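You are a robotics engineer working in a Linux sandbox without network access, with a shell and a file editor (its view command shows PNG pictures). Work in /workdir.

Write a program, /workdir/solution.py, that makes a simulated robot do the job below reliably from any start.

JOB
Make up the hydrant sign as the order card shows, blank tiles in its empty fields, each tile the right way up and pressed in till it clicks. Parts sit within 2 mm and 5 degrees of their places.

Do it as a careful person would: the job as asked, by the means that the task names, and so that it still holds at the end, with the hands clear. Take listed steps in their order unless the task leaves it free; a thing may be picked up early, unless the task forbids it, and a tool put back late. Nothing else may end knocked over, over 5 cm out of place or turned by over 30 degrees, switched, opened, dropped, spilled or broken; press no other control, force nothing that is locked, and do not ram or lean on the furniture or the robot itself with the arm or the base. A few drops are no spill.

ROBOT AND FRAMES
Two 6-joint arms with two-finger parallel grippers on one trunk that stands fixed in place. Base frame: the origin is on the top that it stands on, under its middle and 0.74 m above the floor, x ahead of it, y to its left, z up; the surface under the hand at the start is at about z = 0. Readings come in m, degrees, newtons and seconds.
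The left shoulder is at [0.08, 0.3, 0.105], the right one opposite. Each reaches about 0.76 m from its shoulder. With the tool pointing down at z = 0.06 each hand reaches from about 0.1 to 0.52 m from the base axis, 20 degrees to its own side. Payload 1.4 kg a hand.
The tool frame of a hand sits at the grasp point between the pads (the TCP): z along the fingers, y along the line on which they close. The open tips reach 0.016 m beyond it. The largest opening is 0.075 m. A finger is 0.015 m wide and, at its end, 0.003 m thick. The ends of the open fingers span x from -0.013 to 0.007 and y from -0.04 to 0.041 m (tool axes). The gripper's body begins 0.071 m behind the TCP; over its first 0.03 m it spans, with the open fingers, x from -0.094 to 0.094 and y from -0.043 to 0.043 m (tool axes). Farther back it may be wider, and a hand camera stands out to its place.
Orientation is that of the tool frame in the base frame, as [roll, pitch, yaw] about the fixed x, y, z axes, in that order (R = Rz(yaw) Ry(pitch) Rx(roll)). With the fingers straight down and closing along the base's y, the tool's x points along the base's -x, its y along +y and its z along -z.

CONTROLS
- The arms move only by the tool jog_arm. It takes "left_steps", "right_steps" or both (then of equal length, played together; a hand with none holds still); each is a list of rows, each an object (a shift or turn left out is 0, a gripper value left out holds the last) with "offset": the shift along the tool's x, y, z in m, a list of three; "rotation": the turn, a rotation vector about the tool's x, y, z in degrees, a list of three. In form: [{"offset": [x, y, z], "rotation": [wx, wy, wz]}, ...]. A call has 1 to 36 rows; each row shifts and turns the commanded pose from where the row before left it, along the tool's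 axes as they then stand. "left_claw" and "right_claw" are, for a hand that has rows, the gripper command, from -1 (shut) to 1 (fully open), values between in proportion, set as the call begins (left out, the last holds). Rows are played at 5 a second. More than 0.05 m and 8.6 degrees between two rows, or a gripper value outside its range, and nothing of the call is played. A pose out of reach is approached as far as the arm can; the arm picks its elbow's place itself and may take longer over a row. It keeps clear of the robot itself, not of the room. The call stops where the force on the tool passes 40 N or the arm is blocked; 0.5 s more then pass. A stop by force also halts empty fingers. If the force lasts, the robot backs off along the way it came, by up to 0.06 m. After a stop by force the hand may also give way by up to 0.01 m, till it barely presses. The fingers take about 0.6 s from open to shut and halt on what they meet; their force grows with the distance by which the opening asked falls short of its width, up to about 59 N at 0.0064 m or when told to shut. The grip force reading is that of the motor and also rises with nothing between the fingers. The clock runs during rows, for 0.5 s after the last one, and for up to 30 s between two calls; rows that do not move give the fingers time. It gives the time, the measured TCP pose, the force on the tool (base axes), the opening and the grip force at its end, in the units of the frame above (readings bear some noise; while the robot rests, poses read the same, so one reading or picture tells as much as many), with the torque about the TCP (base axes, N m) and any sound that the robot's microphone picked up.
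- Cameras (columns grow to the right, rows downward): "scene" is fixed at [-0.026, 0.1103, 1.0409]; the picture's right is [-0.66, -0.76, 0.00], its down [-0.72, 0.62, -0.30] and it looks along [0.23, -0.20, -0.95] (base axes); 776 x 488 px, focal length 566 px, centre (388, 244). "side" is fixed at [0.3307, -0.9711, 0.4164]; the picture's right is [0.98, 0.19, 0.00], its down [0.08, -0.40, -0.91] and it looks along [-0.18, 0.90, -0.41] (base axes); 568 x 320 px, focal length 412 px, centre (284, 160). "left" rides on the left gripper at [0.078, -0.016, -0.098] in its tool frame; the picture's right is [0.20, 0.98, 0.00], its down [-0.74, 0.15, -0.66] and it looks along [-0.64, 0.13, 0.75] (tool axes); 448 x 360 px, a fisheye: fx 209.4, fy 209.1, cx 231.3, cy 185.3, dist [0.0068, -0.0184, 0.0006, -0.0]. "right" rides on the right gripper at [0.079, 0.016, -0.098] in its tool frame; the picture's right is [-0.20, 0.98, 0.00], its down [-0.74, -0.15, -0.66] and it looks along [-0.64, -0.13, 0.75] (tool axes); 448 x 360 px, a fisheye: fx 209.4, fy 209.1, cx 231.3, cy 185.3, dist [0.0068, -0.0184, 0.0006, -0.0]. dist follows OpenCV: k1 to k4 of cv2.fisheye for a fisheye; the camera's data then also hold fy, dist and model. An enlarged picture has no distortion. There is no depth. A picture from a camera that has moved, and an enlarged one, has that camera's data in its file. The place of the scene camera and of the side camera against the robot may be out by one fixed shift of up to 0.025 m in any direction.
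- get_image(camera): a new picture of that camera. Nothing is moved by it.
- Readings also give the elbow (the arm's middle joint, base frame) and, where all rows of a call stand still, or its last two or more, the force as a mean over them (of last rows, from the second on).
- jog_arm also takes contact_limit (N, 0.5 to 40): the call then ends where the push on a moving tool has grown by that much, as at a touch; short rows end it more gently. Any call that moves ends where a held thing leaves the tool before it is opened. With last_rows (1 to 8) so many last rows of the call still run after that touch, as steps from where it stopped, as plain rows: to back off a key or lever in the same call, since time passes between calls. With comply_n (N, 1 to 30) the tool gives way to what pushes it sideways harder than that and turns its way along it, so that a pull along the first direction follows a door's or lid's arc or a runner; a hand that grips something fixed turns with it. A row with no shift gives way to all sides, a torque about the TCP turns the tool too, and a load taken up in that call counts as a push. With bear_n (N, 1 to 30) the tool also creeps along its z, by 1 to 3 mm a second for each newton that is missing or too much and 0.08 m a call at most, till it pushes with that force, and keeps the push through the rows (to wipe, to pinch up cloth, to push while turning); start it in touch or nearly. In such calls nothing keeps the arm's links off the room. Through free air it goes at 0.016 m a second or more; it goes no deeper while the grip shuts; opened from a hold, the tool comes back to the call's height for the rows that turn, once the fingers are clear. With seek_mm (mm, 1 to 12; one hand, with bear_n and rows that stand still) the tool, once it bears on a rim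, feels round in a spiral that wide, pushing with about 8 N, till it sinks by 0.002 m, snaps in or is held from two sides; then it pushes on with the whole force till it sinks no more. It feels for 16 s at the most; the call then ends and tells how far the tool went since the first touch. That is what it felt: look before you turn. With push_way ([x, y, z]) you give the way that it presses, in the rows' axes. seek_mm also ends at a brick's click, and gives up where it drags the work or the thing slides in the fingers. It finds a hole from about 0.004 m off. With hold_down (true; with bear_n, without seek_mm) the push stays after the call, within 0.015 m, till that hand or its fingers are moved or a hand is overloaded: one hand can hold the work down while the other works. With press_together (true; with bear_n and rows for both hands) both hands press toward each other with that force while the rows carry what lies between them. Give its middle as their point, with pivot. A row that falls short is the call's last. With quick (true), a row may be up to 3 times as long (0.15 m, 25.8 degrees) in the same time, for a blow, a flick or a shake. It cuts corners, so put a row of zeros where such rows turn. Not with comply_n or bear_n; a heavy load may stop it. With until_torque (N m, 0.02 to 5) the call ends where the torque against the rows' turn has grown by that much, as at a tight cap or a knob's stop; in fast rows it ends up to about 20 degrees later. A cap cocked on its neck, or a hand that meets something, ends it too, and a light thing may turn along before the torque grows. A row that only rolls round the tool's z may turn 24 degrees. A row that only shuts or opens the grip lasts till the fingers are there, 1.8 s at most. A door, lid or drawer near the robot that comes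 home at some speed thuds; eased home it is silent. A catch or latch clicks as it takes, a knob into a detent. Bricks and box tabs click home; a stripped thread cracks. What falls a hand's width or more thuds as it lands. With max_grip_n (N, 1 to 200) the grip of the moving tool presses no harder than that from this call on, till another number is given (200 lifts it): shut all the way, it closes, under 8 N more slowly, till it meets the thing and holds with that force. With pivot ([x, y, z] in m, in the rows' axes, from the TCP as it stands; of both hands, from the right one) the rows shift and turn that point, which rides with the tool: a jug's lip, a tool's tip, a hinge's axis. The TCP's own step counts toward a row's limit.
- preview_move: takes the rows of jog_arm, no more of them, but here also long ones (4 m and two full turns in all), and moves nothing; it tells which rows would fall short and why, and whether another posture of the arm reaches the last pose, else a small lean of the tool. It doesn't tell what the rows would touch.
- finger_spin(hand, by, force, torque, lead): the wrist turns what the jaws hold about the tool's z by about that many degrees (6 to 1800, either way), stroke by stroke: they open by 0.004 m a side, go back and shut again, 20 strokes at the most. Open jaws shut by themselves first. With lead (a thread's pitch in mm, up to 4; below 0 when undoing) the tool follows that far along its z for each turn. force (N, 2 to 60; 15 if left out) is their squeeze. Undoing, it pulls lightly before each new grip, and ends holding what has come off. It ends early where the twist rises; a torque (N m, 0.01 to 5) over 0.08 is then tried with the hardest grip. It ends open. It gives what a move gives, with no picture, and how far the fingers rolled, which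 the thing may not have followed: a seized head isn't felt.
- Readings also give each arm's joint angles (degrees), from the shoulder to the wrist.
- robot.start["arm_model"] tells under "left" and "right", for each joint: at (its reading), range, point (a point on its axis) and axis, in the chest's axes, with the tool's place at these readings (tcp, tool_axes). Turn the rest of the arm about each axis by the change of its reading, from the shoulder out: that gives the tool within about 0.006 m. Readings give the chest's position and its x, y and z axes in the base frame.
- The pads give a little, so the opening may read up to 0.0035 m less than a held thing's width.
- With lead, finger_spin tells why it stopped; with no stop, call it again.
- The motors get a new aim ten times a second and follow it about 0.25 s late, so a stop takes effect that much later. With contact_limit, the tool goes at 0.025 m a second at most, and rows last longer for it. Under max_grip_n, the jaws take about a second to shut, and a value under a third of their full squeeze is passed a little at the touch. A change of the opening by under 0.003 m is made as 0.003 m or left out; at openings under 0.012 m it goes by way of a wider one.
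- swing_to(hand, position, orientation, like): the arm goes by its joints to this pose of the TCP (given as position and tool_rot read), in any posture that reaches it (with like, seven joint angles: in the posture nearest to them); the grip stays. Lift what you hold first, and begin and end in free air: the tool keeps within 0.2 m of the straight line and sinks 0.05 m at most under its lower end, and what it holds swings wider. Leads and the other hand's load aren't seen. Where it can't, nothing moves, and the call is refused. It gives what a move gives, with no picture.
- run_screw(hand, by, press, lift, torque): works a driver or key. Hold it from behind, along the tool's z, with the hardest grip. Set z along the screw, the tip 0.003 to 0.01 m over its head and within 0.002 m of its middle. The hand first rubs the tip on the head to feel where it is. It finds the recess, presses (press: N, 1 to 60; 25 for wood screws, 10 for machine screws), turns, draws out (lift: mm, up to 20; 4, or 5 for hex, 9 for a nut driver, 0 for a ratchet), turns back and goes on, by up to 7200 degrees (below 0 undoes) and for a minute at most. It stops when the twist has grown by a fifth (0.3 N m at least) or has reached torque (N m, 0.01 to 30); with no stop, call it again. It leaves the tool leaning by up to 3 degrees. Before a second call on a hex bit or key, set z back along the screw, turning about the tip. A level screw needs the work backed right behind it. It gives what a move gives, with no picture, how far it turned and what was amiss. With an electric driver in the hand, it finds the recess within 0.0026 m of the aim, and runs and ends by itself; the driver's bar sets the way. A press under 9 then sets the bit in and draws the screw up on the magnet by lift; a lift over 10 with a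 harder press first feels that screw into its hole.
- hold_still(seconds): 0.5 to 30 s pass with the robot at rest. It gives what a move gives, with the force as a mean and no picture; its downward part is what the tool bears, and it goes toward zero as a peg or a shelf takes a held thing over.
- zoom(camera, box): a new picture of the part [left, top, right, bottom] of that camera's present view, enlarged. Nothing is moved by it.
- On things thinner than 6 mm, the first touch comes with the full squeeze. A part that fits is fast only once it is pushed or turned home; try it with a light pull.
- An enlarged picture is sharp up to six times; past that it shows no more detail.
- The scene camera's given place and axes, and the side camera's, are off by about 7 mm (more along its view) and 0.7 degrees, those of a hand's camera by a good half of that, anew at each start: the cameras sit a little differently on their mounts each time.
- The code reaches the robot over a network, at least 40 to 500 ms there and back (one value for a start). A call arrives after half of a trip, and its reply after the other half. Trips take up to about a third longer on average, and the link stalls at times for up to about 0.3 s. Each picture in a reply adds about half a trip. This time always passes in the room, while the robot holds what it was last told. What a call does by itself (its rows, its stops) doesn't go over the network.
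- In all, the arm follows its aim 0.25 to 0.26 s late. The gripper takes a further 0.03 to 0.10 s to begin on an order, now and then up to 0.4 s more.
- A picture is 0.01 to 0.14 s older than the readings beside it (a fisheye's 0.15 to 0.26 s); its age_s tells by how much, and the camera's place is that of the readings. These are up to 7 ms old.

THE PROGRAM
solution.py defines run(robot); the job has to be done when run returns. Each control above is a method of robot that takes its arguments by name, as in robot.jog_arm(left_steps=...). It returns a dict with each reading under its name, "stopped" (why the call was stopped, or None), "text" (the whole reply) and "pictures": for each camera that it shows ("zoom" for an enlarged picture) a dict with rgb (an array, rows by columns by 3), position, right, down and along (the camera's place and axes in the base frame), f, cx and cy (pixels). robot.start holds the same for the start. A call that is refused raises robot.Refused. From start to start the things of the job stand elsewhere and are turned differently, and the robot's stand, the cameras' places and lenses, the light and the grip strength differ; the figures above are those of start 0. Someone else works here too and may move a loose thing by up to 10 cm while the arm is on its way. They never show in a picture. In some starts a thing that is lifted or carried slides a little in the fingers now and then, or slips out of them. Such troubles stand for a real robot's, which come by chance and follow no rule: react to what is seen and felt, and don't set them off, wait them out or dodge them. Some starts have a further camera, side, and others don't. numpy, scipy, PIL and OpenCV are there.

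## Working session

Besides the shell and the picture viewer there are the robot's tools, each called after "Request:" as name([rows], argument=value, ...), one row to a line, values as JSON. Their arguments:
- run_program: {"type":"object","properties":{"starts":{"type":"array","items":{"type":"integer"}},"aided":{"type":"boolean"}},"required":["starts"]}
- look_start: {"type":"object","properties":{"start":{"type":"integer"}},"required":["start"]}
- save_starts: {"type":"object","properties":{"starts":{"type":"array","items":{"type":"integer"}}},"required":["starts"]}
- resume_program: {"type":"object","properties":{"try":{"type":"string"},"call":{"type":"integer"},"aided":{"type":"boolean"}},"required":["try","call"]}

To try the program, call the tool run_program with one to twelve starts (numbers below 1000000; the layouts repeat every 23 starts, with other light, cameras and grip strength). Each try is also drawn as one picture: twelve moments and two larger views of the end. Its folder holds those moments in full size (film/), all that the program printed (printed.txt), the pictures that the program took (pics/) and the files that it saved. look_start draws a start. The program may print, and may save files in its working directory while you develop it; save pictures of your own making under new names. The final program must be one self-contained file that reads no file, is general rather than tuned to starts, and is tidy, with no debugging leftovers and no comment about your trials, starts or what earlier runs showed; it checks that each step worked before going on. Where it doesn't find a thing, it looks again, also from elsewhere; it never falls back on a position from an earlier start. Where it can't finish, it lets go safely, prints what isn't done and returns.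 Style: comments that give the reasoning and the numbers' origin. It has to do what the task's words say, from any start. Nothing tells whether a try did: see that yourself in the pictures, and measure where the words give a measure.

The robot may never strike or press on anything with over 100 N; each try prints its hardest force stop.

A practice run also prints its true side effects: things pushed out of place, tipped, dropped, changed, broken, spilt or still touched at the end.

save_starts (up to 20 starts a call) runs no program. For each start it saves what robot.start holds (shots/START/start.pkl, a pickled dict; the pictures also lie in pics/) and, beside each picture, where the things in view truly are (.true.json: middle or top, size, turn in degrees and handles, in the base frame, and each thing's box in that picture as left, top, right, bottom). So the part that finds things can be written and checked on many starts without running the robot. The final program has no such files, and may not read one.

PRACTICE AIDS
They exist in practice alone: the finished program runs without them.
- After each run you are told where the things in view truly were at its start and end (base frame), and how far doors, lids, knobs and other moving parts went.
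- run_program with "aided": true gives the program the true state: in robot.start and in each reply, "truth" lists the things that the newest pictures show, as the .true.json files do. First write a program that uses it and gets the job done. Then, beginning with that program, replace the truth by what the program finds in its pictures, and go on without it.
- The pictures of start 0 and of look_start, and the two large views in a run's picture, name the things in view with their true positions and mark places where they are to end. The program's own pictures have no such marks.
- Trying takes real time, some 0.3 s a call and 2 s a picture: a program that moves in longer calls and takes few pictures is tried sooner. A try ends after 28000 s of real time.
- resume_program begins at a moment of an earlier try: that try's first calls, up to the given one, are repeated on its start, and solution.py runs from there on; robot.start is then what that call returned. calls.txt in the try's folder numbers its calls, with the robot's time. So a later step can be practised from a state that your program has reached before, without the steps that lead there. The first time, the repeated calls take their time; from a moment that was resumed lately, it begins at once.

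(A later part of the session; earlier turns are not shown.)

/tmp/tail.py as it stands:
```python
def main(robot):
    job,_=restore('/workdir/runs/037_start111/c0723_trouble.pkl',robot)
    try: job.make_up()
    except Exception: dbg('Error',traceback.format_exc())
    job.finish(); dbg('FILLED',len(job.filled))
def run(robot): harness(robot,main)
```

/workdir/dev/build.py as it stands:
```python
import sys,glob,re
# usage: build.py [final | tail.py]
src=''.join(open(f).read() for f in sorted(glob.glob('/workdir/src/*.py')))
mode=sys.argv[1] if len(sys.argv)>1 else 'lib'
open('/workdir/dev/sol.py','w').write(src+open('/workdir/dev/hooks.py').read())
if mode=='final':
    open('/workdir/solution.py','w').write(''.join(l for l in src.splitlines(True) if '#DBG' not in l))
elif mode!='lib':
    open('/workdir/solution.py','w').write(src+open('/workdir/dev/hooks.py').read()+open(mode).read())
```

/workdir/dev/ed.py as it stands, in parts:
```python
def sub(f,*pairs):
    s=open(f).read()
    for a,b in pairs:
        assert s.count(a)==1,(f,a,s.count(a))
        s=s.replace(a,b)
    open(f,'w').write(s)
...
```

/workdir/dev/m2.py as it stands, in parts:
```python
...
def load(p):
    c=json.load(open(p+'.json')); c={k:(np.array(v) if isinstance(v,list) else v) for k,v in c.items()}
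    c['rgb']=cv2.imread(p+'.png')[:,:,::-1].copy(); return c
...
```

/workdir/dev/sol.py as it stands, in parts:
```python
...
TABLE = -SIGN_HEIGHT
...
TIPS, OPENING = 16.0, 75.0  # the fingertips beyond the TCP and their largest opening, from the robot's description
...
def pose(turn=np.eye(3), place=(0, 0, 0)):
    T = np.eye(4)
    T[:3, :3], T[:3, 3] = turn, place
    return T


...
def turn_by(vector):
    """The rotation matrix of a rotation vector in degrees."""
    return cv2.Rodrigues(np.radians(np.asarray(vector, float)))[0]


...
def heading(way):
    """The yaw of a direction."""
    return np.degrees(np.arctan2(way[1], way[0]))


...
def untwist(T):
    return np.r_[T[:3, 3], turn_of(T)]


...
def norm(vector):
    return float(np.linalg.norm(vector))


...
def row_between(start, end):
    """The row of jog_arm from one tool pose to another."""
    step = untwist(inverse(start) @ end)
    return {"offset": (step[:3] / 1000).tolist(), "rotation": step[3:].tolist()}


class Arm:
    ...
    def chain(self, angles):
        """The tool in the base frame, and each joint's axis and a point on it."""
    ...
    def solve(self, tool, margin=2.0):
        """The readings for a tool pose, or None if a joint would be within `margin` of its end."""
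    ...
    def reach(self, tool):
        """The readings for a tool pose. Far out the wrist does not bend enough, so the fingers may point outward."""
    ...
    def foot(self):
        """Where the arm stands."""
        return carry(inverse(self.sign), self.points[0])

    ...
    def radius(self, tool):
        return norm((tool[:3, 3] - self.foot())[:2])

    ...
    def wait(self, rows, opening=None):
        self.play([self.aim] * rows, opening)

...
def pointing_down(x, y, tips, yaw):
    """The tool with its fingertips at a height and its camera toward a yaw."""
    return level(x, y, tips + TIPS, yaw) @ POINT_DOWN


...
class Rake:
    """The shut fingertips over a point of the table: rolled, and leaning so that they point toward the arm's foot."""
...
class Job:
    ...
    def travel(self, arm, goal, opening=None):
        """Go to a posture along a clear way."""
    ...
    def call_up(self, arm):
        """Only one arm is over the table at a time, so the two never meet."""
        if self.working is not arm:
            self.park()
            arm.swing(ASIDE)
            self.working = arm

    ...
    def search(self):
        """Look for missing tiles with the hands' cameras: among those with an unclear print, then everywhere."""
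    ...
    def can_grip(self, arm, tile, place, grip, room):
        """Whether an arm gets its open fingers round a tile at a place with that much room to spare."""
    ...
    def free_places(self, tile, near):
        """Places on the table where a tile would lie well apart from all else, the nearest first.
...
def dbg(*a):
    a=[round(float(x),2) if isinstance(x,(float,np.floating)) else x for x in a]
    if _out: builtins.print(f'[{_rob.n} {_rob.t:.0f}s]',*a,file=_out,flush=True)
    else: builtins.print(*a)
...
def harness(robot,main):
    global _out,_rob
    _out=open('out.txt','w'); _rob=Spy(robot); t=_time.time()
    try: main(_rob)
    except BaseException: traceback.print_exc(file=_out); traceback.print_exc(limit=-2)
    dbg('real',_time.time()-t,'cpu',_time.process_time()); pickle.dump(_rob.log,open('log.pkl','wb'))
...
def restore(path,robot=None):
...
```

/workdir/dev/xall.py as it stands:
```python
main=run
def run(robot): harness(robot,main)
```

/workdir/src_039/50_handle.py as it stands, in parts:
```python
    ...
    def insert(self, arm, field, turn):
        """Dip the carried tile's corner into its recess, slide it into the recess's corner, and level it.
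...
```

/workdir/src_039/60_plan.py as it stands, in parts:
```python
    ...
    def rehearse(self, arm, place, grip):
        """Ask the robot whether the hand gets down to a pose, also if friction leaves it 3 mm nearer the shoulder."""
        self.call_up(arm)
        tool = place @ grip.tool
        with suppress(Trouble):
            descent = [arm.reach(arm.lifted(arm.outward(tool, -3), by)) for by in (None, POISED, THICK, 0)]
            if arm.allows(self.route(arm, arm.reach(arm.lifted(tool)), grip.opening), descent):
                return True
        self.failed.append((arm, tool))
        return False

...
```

```bash
cd /workdir && grep -vE "creep|final|hover|held|locate|near|press|touch|flat|seen|cal |sight|tips|put|checkpoint|snap" runs/041_start120/out.txt | awk -F'[][]' '{print}' | cut -c1-200 | uniq -c -f2 | sed -n 1,200p | tail -90; ls runs/041_start120 | grep -E "^c" | tr '\n' ' '
```

```text
      1 [790 1104s] refused
      1 [790 1104s] PLAN left (12.0, 38.0) [-388.6  -207.67   -7.3    -0.      0.     49.47] 270 [ -25.68  -15.43 -115.81] [-483.1 -116.5   -7.3    0.     0.     0. ]
      1 [791 1104s] refused
      1 [791 1104s] PLAN left (12.0, 38.0) [-388.6  -207.67   -7.3    -0.      0.     49.47] 270 [  -0.   -0. -128.] [-483.1 -116.5   -7.3    0.     0.     0. ]
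      1 [792 1104s] refused
      1 [792 1104s] PLAN left (12.0, 38.0) [-388.6  -207.67   -7.3    -0.      0.     49.47] 270 [ -16.74   -8.16 -127.12] [-483.1 -116.5   -7.3    0.     0.     0. ]
      1 [793 1104s] refused
      1 [793 1104s] PLAN left (12.0, 38.0) [-388.6  -207.67   -7.3    -0.      0.     49.47] 270 [  24.51   11.96 -126.11] [-483.1 -116.5   -7.3    0.     0.     0. ]
      1 [794 1104s] refused
      1 [794 1104s] PLAN left (12.0, 38.0) [-388.6  -207.67   -7.3    -0.      0.     49.47] 270 [ -27.84  -13.58 -125.56] [-483.1 -116.5   -7.3    0.     0.     0. ]
      1 [795 1104s] refused
      1 [795 1104s] PLAN left (12.0, 38.0) [-388.6  -207.67   -7.3    -0.      0.     49.47] 270 [  -0.   -0. -137.] [-483.1 -116.5   -7.3    0.     0.     0. ]
      1 [796 1104s] refused
      1 [796 1104s] PLAN left (12.0, 38.0) [-388.6  -207.67   -7.3    -0.      0.     49.47] 270 [ -17.91   -7.05 -136.03] [-483.1 -116.5   -7.3    0.     0.     0. ]
      1 [797 1104s] refused
      1 [797 1104s] PLAN left (12.0, 38.0) [-388.6  -207.67   -7.3    -0.      0.     49.47] 270 [  26.22   10.33 -134.92] [-483.1 -116.5   -7.3    0.     0.     0. ]
      1 [798 1104s] refused
      1 [798 1104s] PLAN left (12.0, 38.0) [-388.6  -207.67   -7.3    -0.      0.     49.47] 270 [ -29.78  -11.73 -134.31] [-483.1 -116.5   -7.3    0.     0.     0. ]
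      1 [799 1104s] refused
      1 [799 1104s] TROUBLE <run_path>.Trouble: no tile for an open field is in reach
      1 [810 1122s] survey [((12.0, 38.0), array([-575., -185.]), np.float64(0.43))]
      1 [819 1138s] PLAN left (12.0, 38.0) [-388.88 -207.8    -7.3    -0.      0.     49.45] 90 [ 0.  0. 43.] [-483.1 -116.5   -7.3    0.     0.   -45. ]
      1 [820 1138s] refused
      1 [820 1138s] PLAN left (12.0, 38.0) [-388.88 -207.8    -7.3    -0.      0.     49.45] 270 [  0.   0. -75.] [-483.1 -116.5   -7.3    0.     0.     0. ]
      1 [821 1138s] refused
      1 [821 1138s] PLAN left (12.0, 38.0) [-388.88 -207.8    -7.3    -0.      0.     49.45] 270 [ -9.81 -12.79 -74.55] [-483.1 -116.5   -7.3    0.     0.     0. ]
      1 [822 1138s] refused
      1 [822 1138s] PLAN left (12.0, 38.0) [-388.88 -207.8    -7.3    -0.      0.     49.45] 270 [ 14.39  18.75 -74.02] [-483.1 -116.5   -7.3    0.     0.     0. ]
      1 [823 1138s] refused
      1 [823 1138s] PLAN left (12.0, 38.0) [-388.88 -207.8    -7.3    -0.      0.     49.45] 270 [-16.35 -21.3  -73.73] [-483.1 -116.5   -7.3    0.     0.     0. ]
      1 [824 1138s] refused
      1 [824 1138s] PLAN left (12.0, 38.0) [-388.88 -207.8    -7.3    -0.      0.     49.45] 270 [-13.52 -22.5  -60.97] [-483.1 -116.5   -7.3    0.     0.     0. ]
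      1 [825 1138s] refused
      1 [825 1138s] TROUBLE <run_path>.Trouble: no tile for an open field is in reach
      1 [836 1150s] survey [((12.0, 38.0), array([-575., -185.]), np.float64(0.42))]
      1 [863 1166s] PLAN left (12.0, 38.0) [-388.88 -207.89   -7.3    -0.      0.     49.24] 270 [ -0.  -0. -90.] [-483.1 -116.5   -7.3    0.     0.     0. ]
      1 [864 1166s] refused
      1 [864 1166s] PLAN left (12.0, 38.0) [-388.88 -207.89   -7.3    -0.      0.     49.24] 270 [-11.77 -11.77 -89.44] [-483.1 -116.5   -7.3    0.     0.     0. ]
      1 [865 1166s] refused
      1 [865 1166s] PLAN left (12.0, 38.0) [-388.88 -207.89   -7.3    -0.      0.     49.24] 270 [ 17.26  17.26 -88.79] [-483.1 -116.5   -7.3    0.     0.     0. ]
      1 [866 1166s] refused
      1 [866 1166s] PLAN left (12.0, 38.0) [-388.88 -207.89   -7.3    -0.      0.     49.24] 270 [-19.61 -19.61 -88.44] [-483.1 -116.5   -7.3    0.     0.     0. ]
      1 [867 1166s] refused
      1 [867 1166s] PLAN left (12.0, 38.0) [-388.88 -207.89   -7.3    -0.      0.     49.24] 270 [  -0.   -0. -105.] [-483.1 -116.5   -7.3    0.     0.     0. ]
      1 [868 1166s] refused
      1 [868 1166s] PLAN left (12.0, 38.0) [-388.88 -207.89   -7.3    -0.      0.     49.24] 270 [ -13.73  -10.54 -104.32] [-483.1 -116.5   -7.3    0.     0.     0. ]
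      1 [869 1166s] refused
      1 [869 1166s] PLAN left (12.0, 38.0) [-388.88 -207.89   -7.3    -0.      0.     49.24] 270 [  20.13   15.44 -103.54] [-483.1 -116.5   -7.3    0.     0.     0. ]
      1 [870 1166s] refused
      1 [870 1166s] PLAN left (12.0, 38.0) [-388.88 -207.89   -7.3    -0.      0.     49.24] 270 [ -22.86  -17.54 -103.12] [-483.1 -116.5   -7.3    0.     0.     0. ]
      1 [871 1166s] refused
      1 [871 1166s] PLAN left (12.0, 38.0) [-388.88 -207.89   -7.3    -0.      0.     49.24] 270 [  -0.   -0. -118.] [-483.1 -116.5   -7.3    0.     0.     0. ]
      1 [872 1166s] refused
      1 [872 1166s] PLAN left (12.0, 38.0) [-388.88 -207.89   -7.3    -0.      0.     49.24] 270 [ -15.43   -9.27 -117.21] [-483.1 -116.5   -7.3    0.     0.     0. ]
      1 [873 1166s] refused
      1 [873 1166s] PLAN left (12.0, 38.0) [-388.88 -207.89   -7.3    -0.      0.     49.24] 270 [  22.61   13.58 -116.31] [-483.1 -116.5   -7.3    0.     0.     0. ]
      1 [874 1166s] refused
      1 [874 1166s] PLAN left (12.0, 38.0) [-388.88 -207.89   -7.3    -0.      0.     49.24] 270 [ -25.68  -15.43 -115.81] [-483.1 -116.5   -7.3    0.     0.     0. ]
      1 [875 1166s] refused
      1 [875 1166s] PLAN left (12.0, 38.0) [-388.88 -207.89   -7.3    -0.      0.     49.24] 270 [  -0.   -0. -128.] [-483.1 -116.5   -7.3    0.     0.     0. ]
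      1 [876 1166s] refused
      1 [876 1166s] PLAN left (12.0, 38.0) [-388.88 -207.89   -7.3    -0.      0.     49.24] 270 [ -16.74   -8.16 -127.12] [-483.1 -116.5   -7.3    0.     0.     0. ]
      1 [877 1166s] refused
      1 [877 1166s] PLAN left (12.0, 38.0) [-388.88 -207.89   -7.3    -0.      0.     49.24] 270 [  24.51   11.96 -126.11] [-483.1 -116.5   -7.3    0.     0.     0. ]
      1 [878 1166s] refused
      1 [878 1166s] PLAN left (12.0, 38.0) [-388.88 -207.89   -7.3    -0.      0.     49.24] 270 [ -27.84  -13.58 -125.56] [-483.1 -116.5   -7.3    0.     0.     0. ]
      1 [879 1166s] refused
      1 [879 1166s] PLAN left (12.0, 38.0) [-388.88 -207.89   -7.3    -0.      0.     49.24] 270 [  -0.   -0. -137.] [-483.1 -116.5   -7.3    0.     0.     0. ]
      1 [880 1166s] refused
      1 [880 1166s] PLAN left (12.0, 38.0) [-388.88 -207.89   -7.3    -0.      0.     49.24] 270 [ -17.91   -7.05 -136.03] [-483.1 -116.5   -7.3    0.     0.     0. ]
      1 [881 1166s] refused
      1 [881 1166s] PLAN left (12.0, 38.0) [-388.88 -207.89   -7.3    -0.      0.     49.24] 270 [  26.22   10.33 -134.92] [-483.1 -116.5   -7.3    0.     0.     0. ]
      1 [882 1166s] refused
      1 [882 1166s] PLAN left (12.0, 38.0) [-388.88 -207.89   -7.3    -0.      0.     49.24] 270 [ -29.78  -11.73 -134.31] [-483.1 -116.5   -7.3    0.     0.     0. ]
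      1 [883 1166s] refused
      1 [883 1166s] TROUBLE <run_path>.Trouble: no tile for an open field is in reach
      1 [894 1182s] survey [((12.0, 38.0), array([-575., -185.]), np.float64(0.42))]
      1 [903 1198s] PLAN left (12.0, 38.0) [-388.69 -207.54   -7.3    -0.      0.     49.27] 90 [ 0.  0. 43.] [-483.1 -116.5   -7.3    0.     0.   -45. ]
      1 [904 1198s] refused
      1 [904 1198s] PLAN left (12.0, 38.0) [-388.69 -207.54   -7.3    -0.      0.     49.27] 270 [  0.   0. -75.] [-483.1 -116.5   -7.3    0.     0.     0. ]
      1 [905 1198s] refused
      1 [905 1198s] PLAN left (12.0, 38.0) [-388.69 -207.54   -7.3    -0.      0.     49.27] 270 [ -9.81 -12.79 -74.55] [-483.1 -116.5   -7.3    0.     0.     0. ]
      1 [906 1198s] refused
      1 [906 1198s] PLAN left (12.0, 38.0) [-388.69 -207.54   -7.3    -0.      0.     49.27] 270 [ 14.39  18.75 -74.02] [-483.1 -116.5   -7.3    0.     0.     0. ]
      1 [907 1198s] refused
      1 [907 1198s] PLAN left (12.0, 38.0) [-388.69 -207.54   -7.3    -0.      0.     49.27] 270 [-16.35 -21.3  -73.73] [-483.1 -116.5   -7.3    0.     0.     0. ]
      1 [908 1198s] refused
      1 [908 1198s] PLAN left (12.0, 38.0) [-388.69 -207.54   -7.3    -0.      0.     49.27] 270 [  0.   0. -62.] [-483.1 -116.5   -7.3    0.     0.     0. ]
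      1 [909 1198s] refused
      1 [909 1198s] PLAN left (12.0, 38.0) [-388.69 -207.54   -7.3    -0.      0.     49.27] 270 [ -8.11 -13.5  -61.63] [-483.1 -116.5   -7.3    0.     0.     0. ]
c0150_prep.pkl c0192_set1.pkl c0224_set2.pkl c0255_set3.pkl c0288_set4.pkl c0355_set5.pkl c0386_set6.pkl c0441_set7.pkl c0479_set8.pkl c0539_set9.pkl c0572_set10.pkl c0627_set11.pkl c0657_set12.pkl c0714_set13.pkl c0714_trouble.pkl c0740_trouble.pkl c0799_trouble.pkl c0825_trouble.pkl c0883_trouble.pkl c0912_trouble.pkl c0972_trouble.pkl c0998_trouble.pkl c1056_trouble.pkl calls.txt 
```

```bash
cd /workdir && cat > dev/t60.py <<'EOF'
from sol import *
import sys
job=restore(sys.argv[1])[0]
tile=min(job.loose,key=lambda t:job.arms[0].radius(t.place))
arm=job.arms[0]
print('tile',untwist(tile.place),'r',arm.radius(tile.place),'foot',arm.foot(),'offs',arm.offsets, 'limits',arm.limits.tolist())
middle = tile.place[:3, 3] * (1, 1, 0) + (0, 0, TABLE)
free = job.free_places(tile, middle)[0] - middle[:2]
print('free',free)
ways = sorted((turn_by((0, 0, yaw))[:, 0] for yaw in range(0, 360, 20)), key=lambda way: -way[:2] @ free)
hands = (0, 0), (-60, 0), (60, 0), (-60, 15), (60, 15), (-75, 30), (45, 30), (0, -35)
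for way in ways:
    s=''
    for roll,lean in hands:
        rake = Rake(4.5, middle - arm.foot(), roll, lean)
        behind = np.abs(way @ tile.place[:3, :2]) @ tile.size[:2] / 2 + 14
        start, end, ahead = (pose(place=middle + far * way) for far in (-behind, 35, 65))
        s+=' '+''.join('x' if job.can_grip(arm, tile, place, rake, 2) else '.' for place in (start,end,ahead))
    print(round(heading(way)), 'rel out',round((heading(way)-heading(middle-arm.foot())+180)%360-180), 'r start',round(arm.radius(start)), s)
EOF
python3 dev/build.py lib; python3 dev/t60.py runs/041_start120/c0740_trouble.pkl; ls runs/031_start51 | grep trouble; python3 dev/t60.py runs/031_start51/c0665_trouble.pkl; python3 - <<'EOF'
import pickle
log=pickle.load(open('/workdir/runs/041_start120/log.pkl','rb'))
print([(n,name[:4]) for n,name,_,_ in log if 740<n<785])
EOF
```

```text
tile [-388.84 -207.59   -7.3    -0.      0.     49.43] r 89.64178342352918 foot [-319.09 -263.9    48.84] offs [ 0.    0.18  0.02 -1.22  2.34  1.2 ] limits [[-148.0, 173.0], [-88.0, 118.0], [2.0, 175.0], [-88.0, 88.0], [2.0, 178.0], [-118.0, 118.0]]
free [-94.26  91.1 ]
140 rel out -1 r start 57  .xx .xx .xx .xx .xx .xx .xx .xx
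120 rel out -21 r start 59  .xx .xx .xx .xx .xx .xx .xx .xx
160 rel out 19 r start 59  xxx .xx .xx xxx .xx xxx xxx .xx
100 rel out -41 r start 69  .xx .xx .xx .xx .xx .xx .xx .xx
180 rel out 39 r start 68  xxx xxx xxx xxx xxx xxx xxx .xx
80 rel out -61 r start 80  .xx .xx .xx .xx .xx .xx .xx .xx
-160 rel out 59 r start 79  xxx xxx xxx xxx xxx xxx xxx xxx
60 rel out -81 r start 89  .xx .xx .xx .xx .xx .xx .xx .xx
-140 rel out 79 r start 88  x.x x.x x.x x.x x.x x.x x.x x.x
40 rel out -101 r start 97  .xx .xx .xx .xx .xx .xx xxx .xx
-120 rel out 99 r start 96  x.. x.. x.. x.. x.. x.. x.. x..
20 rel out -121 r start 107  xxx xxx xxx xxx xxx xxx xxx xxx
-100 rel out 119 r start 107  x.. x.. x.. x.. x.. x.. x.. x..
0 rel out -141 r start 117  xxx xxx xxx xxx xxx xxx xxx x..
-80 rel out 139 r start 116  x.. x.. x.. x.. x.. x.. x.. x..
-20 rel out -161 r start 122  xx. x.. x.. x.. x.. x.. xx. x..
-60 rel out 159 r start 122  x.. x.. x.. x.. x.. x.. x.. x..
-40 rel out 179 r start 123  x.. x.. x.. x.. x.. x.. x.. x..
c0665_trouble.pkl
c0688_trouble.pkl
tile [-385.21 -205.78   -7.3     0.      0.     48.91] r 87.38334150873618 foot [-319.49 -263.37   49.2 ] offs [ 0.    0.31  0.07 -1.25  2.21  1.16] limits [[-148.0, 173.0], [-88.0, 118.0], [2.0, 175.0], [-88.0, 88.0], [2.0, 178.0], [-118.0, 118.0]]
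free [-97.28  90.04]
140 rel out 1 r start 54  .xx .xx .xx .xx .xx .xx .xx .xx
120 rel out -19 r start 56  .xx .xx .xx .xx .xx .xx .xx .xx
160 rel out 21 r start 57  xxx xxx .xx xxx .xx xxx xxx .xx
100 rel out -39 r start 65  .xx .xx .xx .xx .xx .xx .xx .xx
180 rel out 41 r start 67  xxx xxx xxx xxx xxx xxx xxx .xx
80 rel out -59 r start 76  .xx .xx .xx .xx .xx .xx .xx .xx
-160 rel out 61 r start 78  xxx xxx xxx xxx xxx xxx xxx xxx
60 rel out -79 r start 86  .xx .xx .xx .xx .xx .xx .xx .xx
-140 rel out 81 r start 87  x.x x.x x.x x.x x.x x.x x.x x.x
40 rel out -99 r start 94  .xx .xx .xx .xx .xx .xx xxx xxx
-120 rel out 101 r start 95  x.. x.. x.. x.. x.. x.. x.. x..
20 rel out -119 r start 104  xxx xxx xxx xxx xxx xxx xxx xxx
-100 rel out 121 r start 105  x.. x.. x.. x.. x.. x.. x.. x..
0 rel out -139 r start 114  xxx xxx xxx xxx xxx xxx xxx x..
-80 rel out 141 r start 115  x.. x.. x.. x.. x.. x.. x.. x..
-20 rel out -159 r start 120  xx. xx. x.. xx. x.. xx. xx. x..
-60 rel out 161 r start 120  x.. x.. x.. x.. x.. x.. x.. x..
-40 rel out -179 r start 120  x.. x.. x.. x.. x.. x.. x.. x..
[(741, 'jog_'), (742, 'swin'), (743, 'swin'), (744, 'zoom'), (745, 'zoom'), (746, 'zoom'), (747, 'zoom'), (748, 'zoom'), (749, 'zoom'), (750, 'zoom'), (751, 'zoom'), (752, 'swin'), (753, 'jog_'), (754, 'swin'), (755, 'jog_'), (756, 'zoom'), (757, 'jog_'), (758, 'swin'), (759, 'jog_'), (760, 'zoom'), (761, 'prev'), (762, 'prev'), (763, 'prev'), (764, 'prev'), (765, 'prev'), (766, 'prev'), (767, 'prev'), (768, 'prev'), (769, 'prev'), (770, 'prev'), (771, 'prev'), (772, 'prev'), (773, 'prev'), (774, 'prev'), (775, 'prev'), (776, 'prev'), (777, 'prev'), (778, 'prev'), (779, 'prev'), (780, 'prev'), (781, 'prev'), (782, 'prev'), (783, 'prev'), (784, 'prev')]
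```

```bash
cd /workdir && ls -t dev | head -70 | tr '\n' ' '; grep -l preview_move dev/*.py; grep -n "fall short" -r runs/0[0-3]*/out.txt | cut -c1-420 | awk 'NR%200==1' | head -8
```

```text
sol.py t60.py hooks.py t46.py t45.py t44.py t43.py t42.py t41.py t40.py t38.py t37.py t36.py t35.py xupset.py t34.py res.sh xres.py rep.py t33.py xdrag.py xcramp.py t32.py t31.py t30.py t29.py t28.py xdrop.py t27.py t20.py t26.py t25.py t24.py t23.py t22.py t21.py t9.py t8.py xprep.py t10.py t11.py replay.py t7.py t4.py t5.py xall.py t3.py env.py hold.py flat.py est2.py est.py crop.py dry.py ed.py rnd.py x7.py tips.py dist.py ls.py a3.py x6.py x5.py x4.py x3.py xc.py x2.py x1.py t2.py t1.py dev/sol.py
dev/x7.py
dev/xcramp.py
runs/018_start0/out.txt:1:[1 1s] {'stopped': None, 'text': "right hand would fall short: row 10, 11, 12, 13, 14, 15, 16, 17, 18, 19, 20, 21, 22, 23, 24, 25, 26, 27 (row 10: the arm would meet the robot's body; short by 0.004 m and 0.0 degrees; no clear posture reaches the last pose from here)", 'right hand would fall short': "row 10, 11, 12, 13, 14, 15, 16, 17, 18, 19, 20, 21, 22, 23, 24, 25, 26, 27 (row 10: the arm 
```

```bash
cd /workdir && cat dev/xcramp.py; cat dev/x7.py | head -40; sed -n 1,3p runs/018_start0/out.txt | cut -c1-700
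```

```text
def main(robot):
    job,_=restore('/workdir/runs/028_start51/c0644_set13.pkl',robot)
    arm=job.arms[0]; job.call_up(arm)
    tile=min(job.loose,key=lambda t:arm.radius(t.place)); foot=arm.foot()
    dbg('tile',untwist(tile.place),'foot',foot,'radius',arm.radius(tile.place), 'offsets',arm.offsets)
    out=(tile.place[:3,3]-foot)*(1,1,0); out/=norm(out); ry=np.degrees(np.arctan2(out[1],out[0]))
    job.travel(arm,arm.reach(pointing_down(*(foot+out*200)[:2],30,ry+180)),20)
    first=True
    for opening in (23,0):
      arm.wait(3,opening)
      for roll in (0,30,-30,60,-60,90,-90,110,-110):
        line=''
        for lean in (0,15,25,35,45,60):
            # lean: fingers point inward
            def tool(r):
                R=turn_by(lean*np.cross((0,0,1),out))@pointing_down(0,0,0,ry+180+roll)[:3,:3]
                return pose(R,np.r_[(foot+out*r)[:2],TABLE+3]-R@np.array([0,0,TIPS]))
            rs=[];path=[]
            for r in range(150,45,-3):
                a=arm.solve(tool(r),0.5)
                if a is not None: rs.append(r); path.append(a)
            if not path: line+='   --'; continue
            poses=[arm.chain(a)[0] for a in [arm.aim]+path]
            t=robot.preview_move(left_steps=[row_between(s,e) for s,e in zip(poses,poses[1:])])['text']
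            import re
            m=re.search(r'[Rr]ows? (\d+)',t[t.find('preview'):] if 'preview' in t else t)
            if first and 'fall short' in t: dbg(t[-900:]); first=False
            if 'fall short' in t and m: k=int(m[1]); line+=' %4s'%(rs[k-2] if k>1 else 'no')
            else: line+=' %3dk'%rs[-1]
        dbg('open',opening,'roll %4d'%roll,line)
def run(robot): harness(robot,main)
def main(robot):
    job=Job(robot); arm=job.arms[1]; arm.swing(FOLDED)
    foot=arm.foot(); first=True
    for az in (5,50):
      for tilt in (0,-15,-30,15):
        line=[]
        for spin in range(-120,121,15):
            def tool(d,z=4.9): return level(*(foot[:2]+d*np.array([np.cos(np.radians(az)),np.sin(np.radians(az))])),z,az+180+spin)@pose(turn_by((0,tilt,0)))@shift(z=TIPS)@POINT_DOWN
            ds=[d for d in range(200,55,-5) if d<=150 or d==200]; ok=[]
            for d in ds:
                q=arm.solve(tool(d),1)
                if q is not None: ok.append((d,q))
            if not ok: line.append('  -'); continue
            path=list(np.linspace(arm.aim,ok[0][1],9))+[q for _,q in ok[1:]]
            rows=[]
            for a,b in zip(path,path[1:]):
                s=untwist(inverse(arm.chain(a)[0])@arm.chain(b)[0]); rows.append({'offset':(s[:3]/1000).tolist(),'rotation':s[3:].tolist()})
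            r=robot.robot.preview_move(right_steps=rows)
            if first: dbg({k:v for k,v in r.items() if k!='pictures'}); first=False
            keep(f'p_{az}_{tilt}_{spin}',(r['text'],[d for d,_ in ok],[q for _,q in ok]))
def run(robot): harness(robot,main)
[1 1s] {'stopped': None, 'text': "right hand would fall short: row 10, 11, 12, 13, 14, 15, 16, 17, 18, 19, 20, 21, 22, 23, 24, 25, 26, 27 (row 10: the arm would meet the robot's body; short by 0.004 m and 0.0 degrees; no clear posture reaches the last pose from here)", 'right hand would fall short': "row 10, 11, 12, 13, 14, 15, 16, 17, 18, 19, 20, 21, 22, 23, 24, 25, 26, 27 (row 10: the arm would meet the robot's body; short by 0.004 m and 0.0 degrees; no clear posture reaches the last pose from here)"}
[1 1s] real 31.84 cpu 4.31
```

```bash
cd /workdir && cat > dev/xcramp2.py <<'EOF'
def main(robot):
    import re
    job,_=restore('/workdir/runs/041_start120/c0714_trouble.pkl',robot)
    arm=job.arms[0]; job.call_up(arm)
    tile=min(job.loose,key=lambda t:arm.radius(t.place)); foot=arm.foot()
    dbg('tile',untwist(tile.place),'foot',foot,'radius',arm.radius(tile.place), 'offsets',arm.offsets,'opening',arm.opening())
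    out=(tile.place[:3,3]-foot)*(1,1,0); out/=norm(out); ry=np.degrees(np.arctan2(out[1],out[0]))
    job.travel(arm,arm.reach(pointing_down(*(foot+out*200)[:2],30,ry+180)),20)
    def limit(roll,lean,side,**kw):
        def tool(r):
            R=turn_by(side*out)@turn_by(lean*np.cross((0,0,1),out))@pointing_down(0,0,0,ry+180+roll)[:3,:3]
            return pose(R,np.r_[(foot+out*r)[:2],TABLE+5]-R@np.array([0,0,TIPS]))
        rs=[];path=[]
        for r in range(140,35,-3):
            a=arm.solve(tool(r),3)
            if a is not None: rs.append(r); path.append(a)
        if not path: return '   --'
        poses=[arm.chain(a)[0] for a in [arm.aim]+path]
        t=robot.robot.preview_move(left_steps=[row_between(s,e) for s,e in zip(poses,poses[1:])],**kw)['text']
        m=re.search(r'[Rr]ows? (\d+)',t[t.find('fall short'):])
        if 'fall short' in t and m: k=int(m[1]); return ' %4s'%(rs[k-2] if k>1 else 'no')
        return ' %3dk'%rs[-1]
    for opening in (75,25,0):
      arm.wait(4,opening)
      try: dbg('claw arg',limit(45,30,0),limit(45,30,0,left_claw=-1),limit(45,30,0,left_claw=1))
      except Exception as e: dbg('claw',e)
      for side in ((0,) if opening else (0,-20,20)):
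        for roll in (0,25,-25,45,-45,60,-60,75,-75,90,-90,110,-110):
          dbg('open',opening,'side',side,'roll %4d'%roll,''.join(limit(roll,lean,side) for lean in (0,15,30,45,60)))
def run(robot): harness(robot,main)
EOF
python3 dev/build.py dev/xcramp2.py
```

```text
(no output)
```

Request:
resume_program(try="041_start120", call=714)

```text
start 120: the program ran to its end; ended at 1110 s after 330 calls; force stops 0; side effects: none; picture: runs/042_start120/film.png
truly, at the start (base frame, m): letter tile middle [0.087, -0.141, 0.005], turned 157.0 degrees; digit tile middle [0.302, 0.272, 0.005], turned -104.0 degrees; digit tile middle [0.421, -0.223, 0.005], turned -50.0 degrees; digit tile middle [0.19, 0.164, 0.005], turned -76.0 degrees; number tile middle [0.435, -0.289, 0.005], turned -163.0 degrees; digit tile middle [0.399, -0.394, 0.005], turned 31.0 degrees; digit tile middle [0.325, 0.173, 0.005], turned -88.0 degrees; comma tile middle [0.117, 0.365, 0.005], turned 139.0 degrees; digit tile middle [0.303, -0.31, 0.005], turned -113.0 degrees; blank tile middle [0.278, -0.238, 0.005], turned -128.0 degrees; blank tile middle [0.456, 0.22, 0.005], turned -71.0 degrees; narrow blank tile middle [0.188, -0.236, 0.005], turned -12.0 degrees; blank tile middle [0.142, 0.219, 0.005], turned -103.0 degrees; blank tile middle [0.281, 0.325, 0.005], turned -92.0 degrees; digit tile middle [0.385, 0.252, 0.005], turned -109.0 degrees; comma tile middle [0.301, -0.374, 0.005], turned -156.0 degrees
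truly, at the end (base frame, m): letter tile middle [0.374, 0.067, 0.017], turned -90.0 degrees; digit tile middle [0.374, 0.03, 0.017], turned -90.0 degrees; digit tile middle [0.374, 0.002, 0.017], turned -90.0 degrees; digit tile middle [0.374, -0.025, 0.017], turned -90.0 degrees; number tile middle [0.378, -0.092, 0.017], turned -90.0 degrees; digit tile middle [0.315, 0.069, 0.017], turned -90.0 degrees; digit tile middle [0.315, 0.041, 0.017], turned -91.0 degrees; comma tile middle [0.117, 0.365, 0.005], turned 139.0 degrees; digit tile middle [0.315, -0.001, 0.017], turned -90.0 degrees; blank tile middle [0.315, -0.067, 0.017], turned -90.0 degrees; blank tile middle [0.315, -0.039, 0.017], turned -90.0 degrees; narrow blank tile middle [0.315, -0.088, 0.017], turned 90.0 degrees; blank tile middle [0.315, -0.109, 0.017], turned 90.0 degrees; blank tile middle [0.281, 0.325, 0.005], turned -92.0 degrees; digit tile middle [0.385, 0.252, 0.005], turned -109.0 degrees; comma tile middle [0.315, 0.02, 0.017], turned -90.0 degrees
```

```bash
cd /workdir && cut -d']' -f2- runs/042_start120/out.txt | cut -c1-200
```

```text
 tile [-388.77 -207.75   -7.3    -0.      0.     49.44] foot [-319.09 -263.9    48.84] radius 89.48 offsets [ 0.    0.18  0.02 -1.22  2.34  1.2 ] opening 0.0
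 claw arg   116   116   116
 open 75 side 0 roll    0    no  131   95   83   65
 open 75 side 0 roll   25   128  116  107  104   98
 open 75 side 0 roll  -25    no  128   92   62  38k
 open 75 side 0 roll   45   140  122  116  113  107
 open 75 side 0 roll  -45   125   92   62   56   50
 open 75 side 0 roll   60   140  125  116  110   no
 open 75 side 0 roll  -60   122   98   77   71   59
 open 75 side 0 roll   75   140  128  116  110   no
 open 75 side 0 roll  -75   128  110   86   77   68
 open 75 side 0 roll   90    no  134  119  107   no
 open 75 side 0 roll  -90   131  113  104  101   83
 open 75 side 0 roll  110    no  134  110   89   no
 open 75 side 0 roll -110    no  125  116  113   no
 claw arg    83    83    83
 open 25 side 0 roll    0    no  131   95   71   59
 open 25 side 0 roll   25   116   95   83   77   68
 open 25 side 0 roll  -25    no  128   92   62  38k
 open 25 side 0 roll   45   110   95   83   74   65
 open 25 side 0 roll  -45   125   92   62   50  38k
 open 25 side 0 roll   60   110   98   86   77   68
 open 25 side 0 roll  -60   104   83   62   50   41
 open 25 side 0 roll   75   116  104   92   86   77
 open 25 side 0 roll  -75   104   86   65   50   44
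 open 25 side 0 roll   90   128  113  101   89   80
 open 25 side 0 roll  -90   107   89   77   74   59
 open 25 side 0 roll  110    no  122  104   89   no
 open 25 side 0 roll -110   119   98   83   77   68
 claw arg    65    65    65
 open 0 side 0 roll    0    no  131   95   65   47
 open 0 side 0 roll   25   116   80   65   53   44
 open 0 side 0 roll  -25    no  128   92   62  38k
 open 0 side 0 roll   45    95   77   65   59   47
 open 0 side 0 roll  -45   125   92   62   50  38k
 open 0 side 0 roll   60   104   83   71   62   50
 open 0 side 0 roll  -60   104   80   59   50  38k
 open 0 side 0 roll   75   110   89   80   71   59
 open 0 side 0 roll  -75   107   83   62   50   41
 open 0 side 0 roll   90   113  101   86   80   68
 open 0 side 0 roll  -90   107   83   65   59   44
 open 0 side 0 roll  110   131  113   98   83   no
 open 0 side 0 roll -110   119   92   68   56   47
 open 0 side -20 roll    0    no  125   89   65   50
 open 0 side -20 roll   25    no  113   83   65   53
 open 0 side -20 roll  -25   131   83   71   59   44
 open 0 side -20 roll   45   107   92   77   62   53
 open 0 side -20 roll  -45    98   80   68   59   44
 open 0 side -20 roll   60   107   92   77   65   53
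 open 0 side -20 roll  -60   101   86   74   62   50
 open 0 side -20 roll   75   107   92   80   68   56
 open 0 side -20 roll  -75   107   92   77   65   53
 open 0 side -20 roll   90   113   98   86   74   62
 open 0 side -20 roll  -90   110   95   80   65   53
 open 0 side -20 roll  110   131  113   98   86   74
 open 0 side -20 roll -110    --   --   --   --   --
 open 0 side 20 roll    0   137   56   44  38k  38k
 open 0 side 20 roll   25    86   62   50   44  38k
 open 0 side 20 roll  -25    no  131   92   65   41
 open 0 side 20 roll   45   101   77   62   56   44
 open 0 side 20 roll  -45    no  122   86   59  38k
 open 0 side 20 roll   60   110   83   68   65   56
 open 0 side 20 roll  -60   128   98   71   47  38k
 open 0 side 20 roll   75   110   86   77   71   65
 open 0 side 20 roll  -75    95   71   50  38k  38k
 open 0 side 20 roll   90   110   95   83   74   no
 open 0 side 20 roll  -90    98   77   53  38k  38k
 open 0 side 20 roll  110    --   --   --   --   --
 open 0 side 20 roll -110   101   77   53  38k  38k
 real 91.1 cpu 16.41
```

```bash
cd /workdir && cat > /tmp/e.py <<'EOF'
import sys; sys.path.insert(0,'dev')
from ed import *
sub('src/60_plan.py',
('''        self.call_up(arm)
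        tool = place @ grip.tool
        with suppress(Trouble):
''','''        self.call_up(arm)
        if not self.carried and abs(arm.opening() - grip.opening) > 5:  # it reckons with the fingers as they stand
            arm.wait(3, grip.opening)
        tool = place @ grip.tool
        with suppress(Trouble):
'''))
sub('src/50_handle.py',
("hands = (0, 0), (-60, 0), (60, 0), (-60, 15), (60, 15), (-75, 30), (45, 30), (0, -35)",
 "hands = [(0, 0), *product((-60, 60), (0, 15, 30)), (0, -35)]"))
EOF
python3 /tmp/e.py && bash dev/res.sh runs/041_start120/c0714_trouble.pkl; awk 'length>120 && !/#DBG/' src/*.py
```

```text
(no output)
```

Request:
resume_program(try="041_start120", call=714)

```text
start 120: the program ran to its end; ended at 1437 s after 284 calls; force stops 0; side effects: none; picture: runs/043_start120/film.png
truly, at the start (base frame, m): letter tile middle [0.087, -0.141, 0.005], turned 157.0 degrees; digit tile middle [0.302, 0.272, 0.005], turned -104.0 degrees; digit tile middle [0.421, -0.223, 0.005], turned -50.0 degrees; digit tile middle [0.19, 0.164, 0.005], turned -76.0 degrees; number tile middle [0.435, -0.289, 0.005], turned -163.0 degrees; digit tile middle [0.399, -0.394, 0.005], turned 31.0 degrees; digit tile middle [0.325, 0.173, 0.005], turned -88.0 degrees; comma tile middle [0.117, 0.365, 0.005], turned 139.0 degrees; digit tile middle [0.303, -0.31, 0.005], turned -113.0 degrees; blank tile middle [0.278, -0.238, 0.005], turned -128.0 degrees; blank tile middle [0.456, 0.22, 0.005], turned -71.0 degrees; narrow blank tile middle [0.188, -0.236, 0.005], turned -12.0 degrees; blank tile middle [0.142, 0.219, 0.005], turned -103.0 degrees; blank tile middle [0.281, 0.325, 0.005], turned -92.0 degrees; digit tile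 middle [0.385, 0.252, 0.005], turned -109.0 degrees; comma tile middle [0.301, -0.374, 0.005], turned -156.0 degrees
truly, at the end (base frame, m): letter tile middle [0.374, 0.067, 0.017], turned -90.0 degrees; digit tile middle [0.374, 0.03, 0.017], turned -90.0 degrees; digit tile middle [0.374, 0.002, 0.017], turned -90.0 degrees; digit tile middle [0.374, -0.025, 0.017], turned -90.0 degrees; number tile middle [0.378, -0.092, 0.017], turned -90.0 degrees; digit tile middle [0.315, 0.069, 0.017], turned -90.0 degrees; digit tile middle [0.315, 0.041, 0.017], turned -91.0 degrees; comma tile middle [0.263, -0.034, 0.017], turned -89.0 degrees; digit tile middle [0.315, -0.001, 0.017], turned -90.0 degrees; blank tile middle [0.315, -0.067, 0.017], turned -90.0 degrees; blank tile middle [0.315, -0.039, 0.017], turned -90.0 degrees; narrow blank tile middle [0.315, -0.088, 0.017], turned 90.0 degrees; blank tile middle [0.315, -0.109, 0.017], turned 90.0 degrees; blank tile middle [0.263, 0.015, 0.017], turned 90.0 degrees; digit tile middle [0.263, -0.013, 0.017], turned -90.0 degrees; comma tile middle [0.315, 0.02, 0.017], turned -90.0 degrees
Done: every tile has snapped in, and the sign reads as the card does.
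```

```bash
cd /workdir && grep -E "PLAN|TROUBLE|STRAY|RAKE|raked|FETCH|refused|OTHER|INSPECT|SHORT|too near|\*" runs/043_start120/out.txt | grep -v "preview_move" | cut -c1-170 | grep -v refused | awk '{k=$3 $4 $5; if(k!=p) print; p=k}' | head -40; grep -c refused runs/043_start120/out.txt
```

```text
[714 0s] TROUBLE <run_path>.Trouble: no tile for an open field is in reach
[731 1069s] PLAN left (12.0, 38.0) [-388.71 -207.67   -7.3    -0.      0.     49.48] 270 [ -0.  -0. -90.] [-483.1 -116.5   -7.3    0.     0.     0. ]
[755 1081s] TROUBLE <run_path>.Trouble: no tile for an open field is in reach
[775 1102s] PLAN left (12.0, 38.0) [-388.77 -207.51   -7.3    -0.      0.     49.42] 90 [ 0.  0. 43.] [-483.1 -116.5   -7.3    0.     0.   -45. ]
[786 1108s] TROUBLE <run_path>.Trouble: no tile for an open field is in reach
[809 1142s] RAKE left (12.0, 38.0) [-388.71 -207.65  -16.3 ] [-0.94  0.34  0.  ] 4.5 -60 30
[814 1158s] raked [ 3.08 -6.89  0.98  1.19  0.72 -0.58] [ 0.79 -0.71  1.4 ]
[815 1158s] TROUBLE <run_path>.Trouble: no tile for an open field is in reach
[835 1182s] PLAN left (12.0, 38.0) [-439.17 -194.66   -7.3     0.      0.     53.16] 0 [0. 0. 0.] (15, 180)
[848 1194s] too near
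[848 1194s] PLAN left (12.0, 38.0) [-436.41 -193.48   -7.3     0.      0.     52.8 ] 0 [ 0. 22.  0.] [-483.1 -116.5   -7.3    0.     0.     0. ]
[897 1269s]    * jog_arm {'heard': 'snap'}
[902 1279s] PLAN left (25.0, 38.0) [-174.15  107.53   -7.3    -0.     -0.    158.47] 0 [0. 0. 0.] (16, 180)
[929 1323s]    * jog_arm {'heard': 'snap'}
[934 1333s] PLAN left (25.0, 38.0) [-272.02   66.14   -7.3    -0.     -0.    161.64] 0 [0. 0. 0.] (14, 180)
[961 1375s]    * jog_arm {'heard': 'snap'}
[966 1385s] PLAN left (25.0, 38.0) [-344.89  -36.95   -7.3     0.     -0.     -1.75] 0 [0. 0. 0.] (13, 180)
[992 1427s]    * jog_arm {'heard': 'snap'}
34
```

```bash
cd /workdir && python3 dev/build.py dev/xall.py
```

```text
(no output)
```

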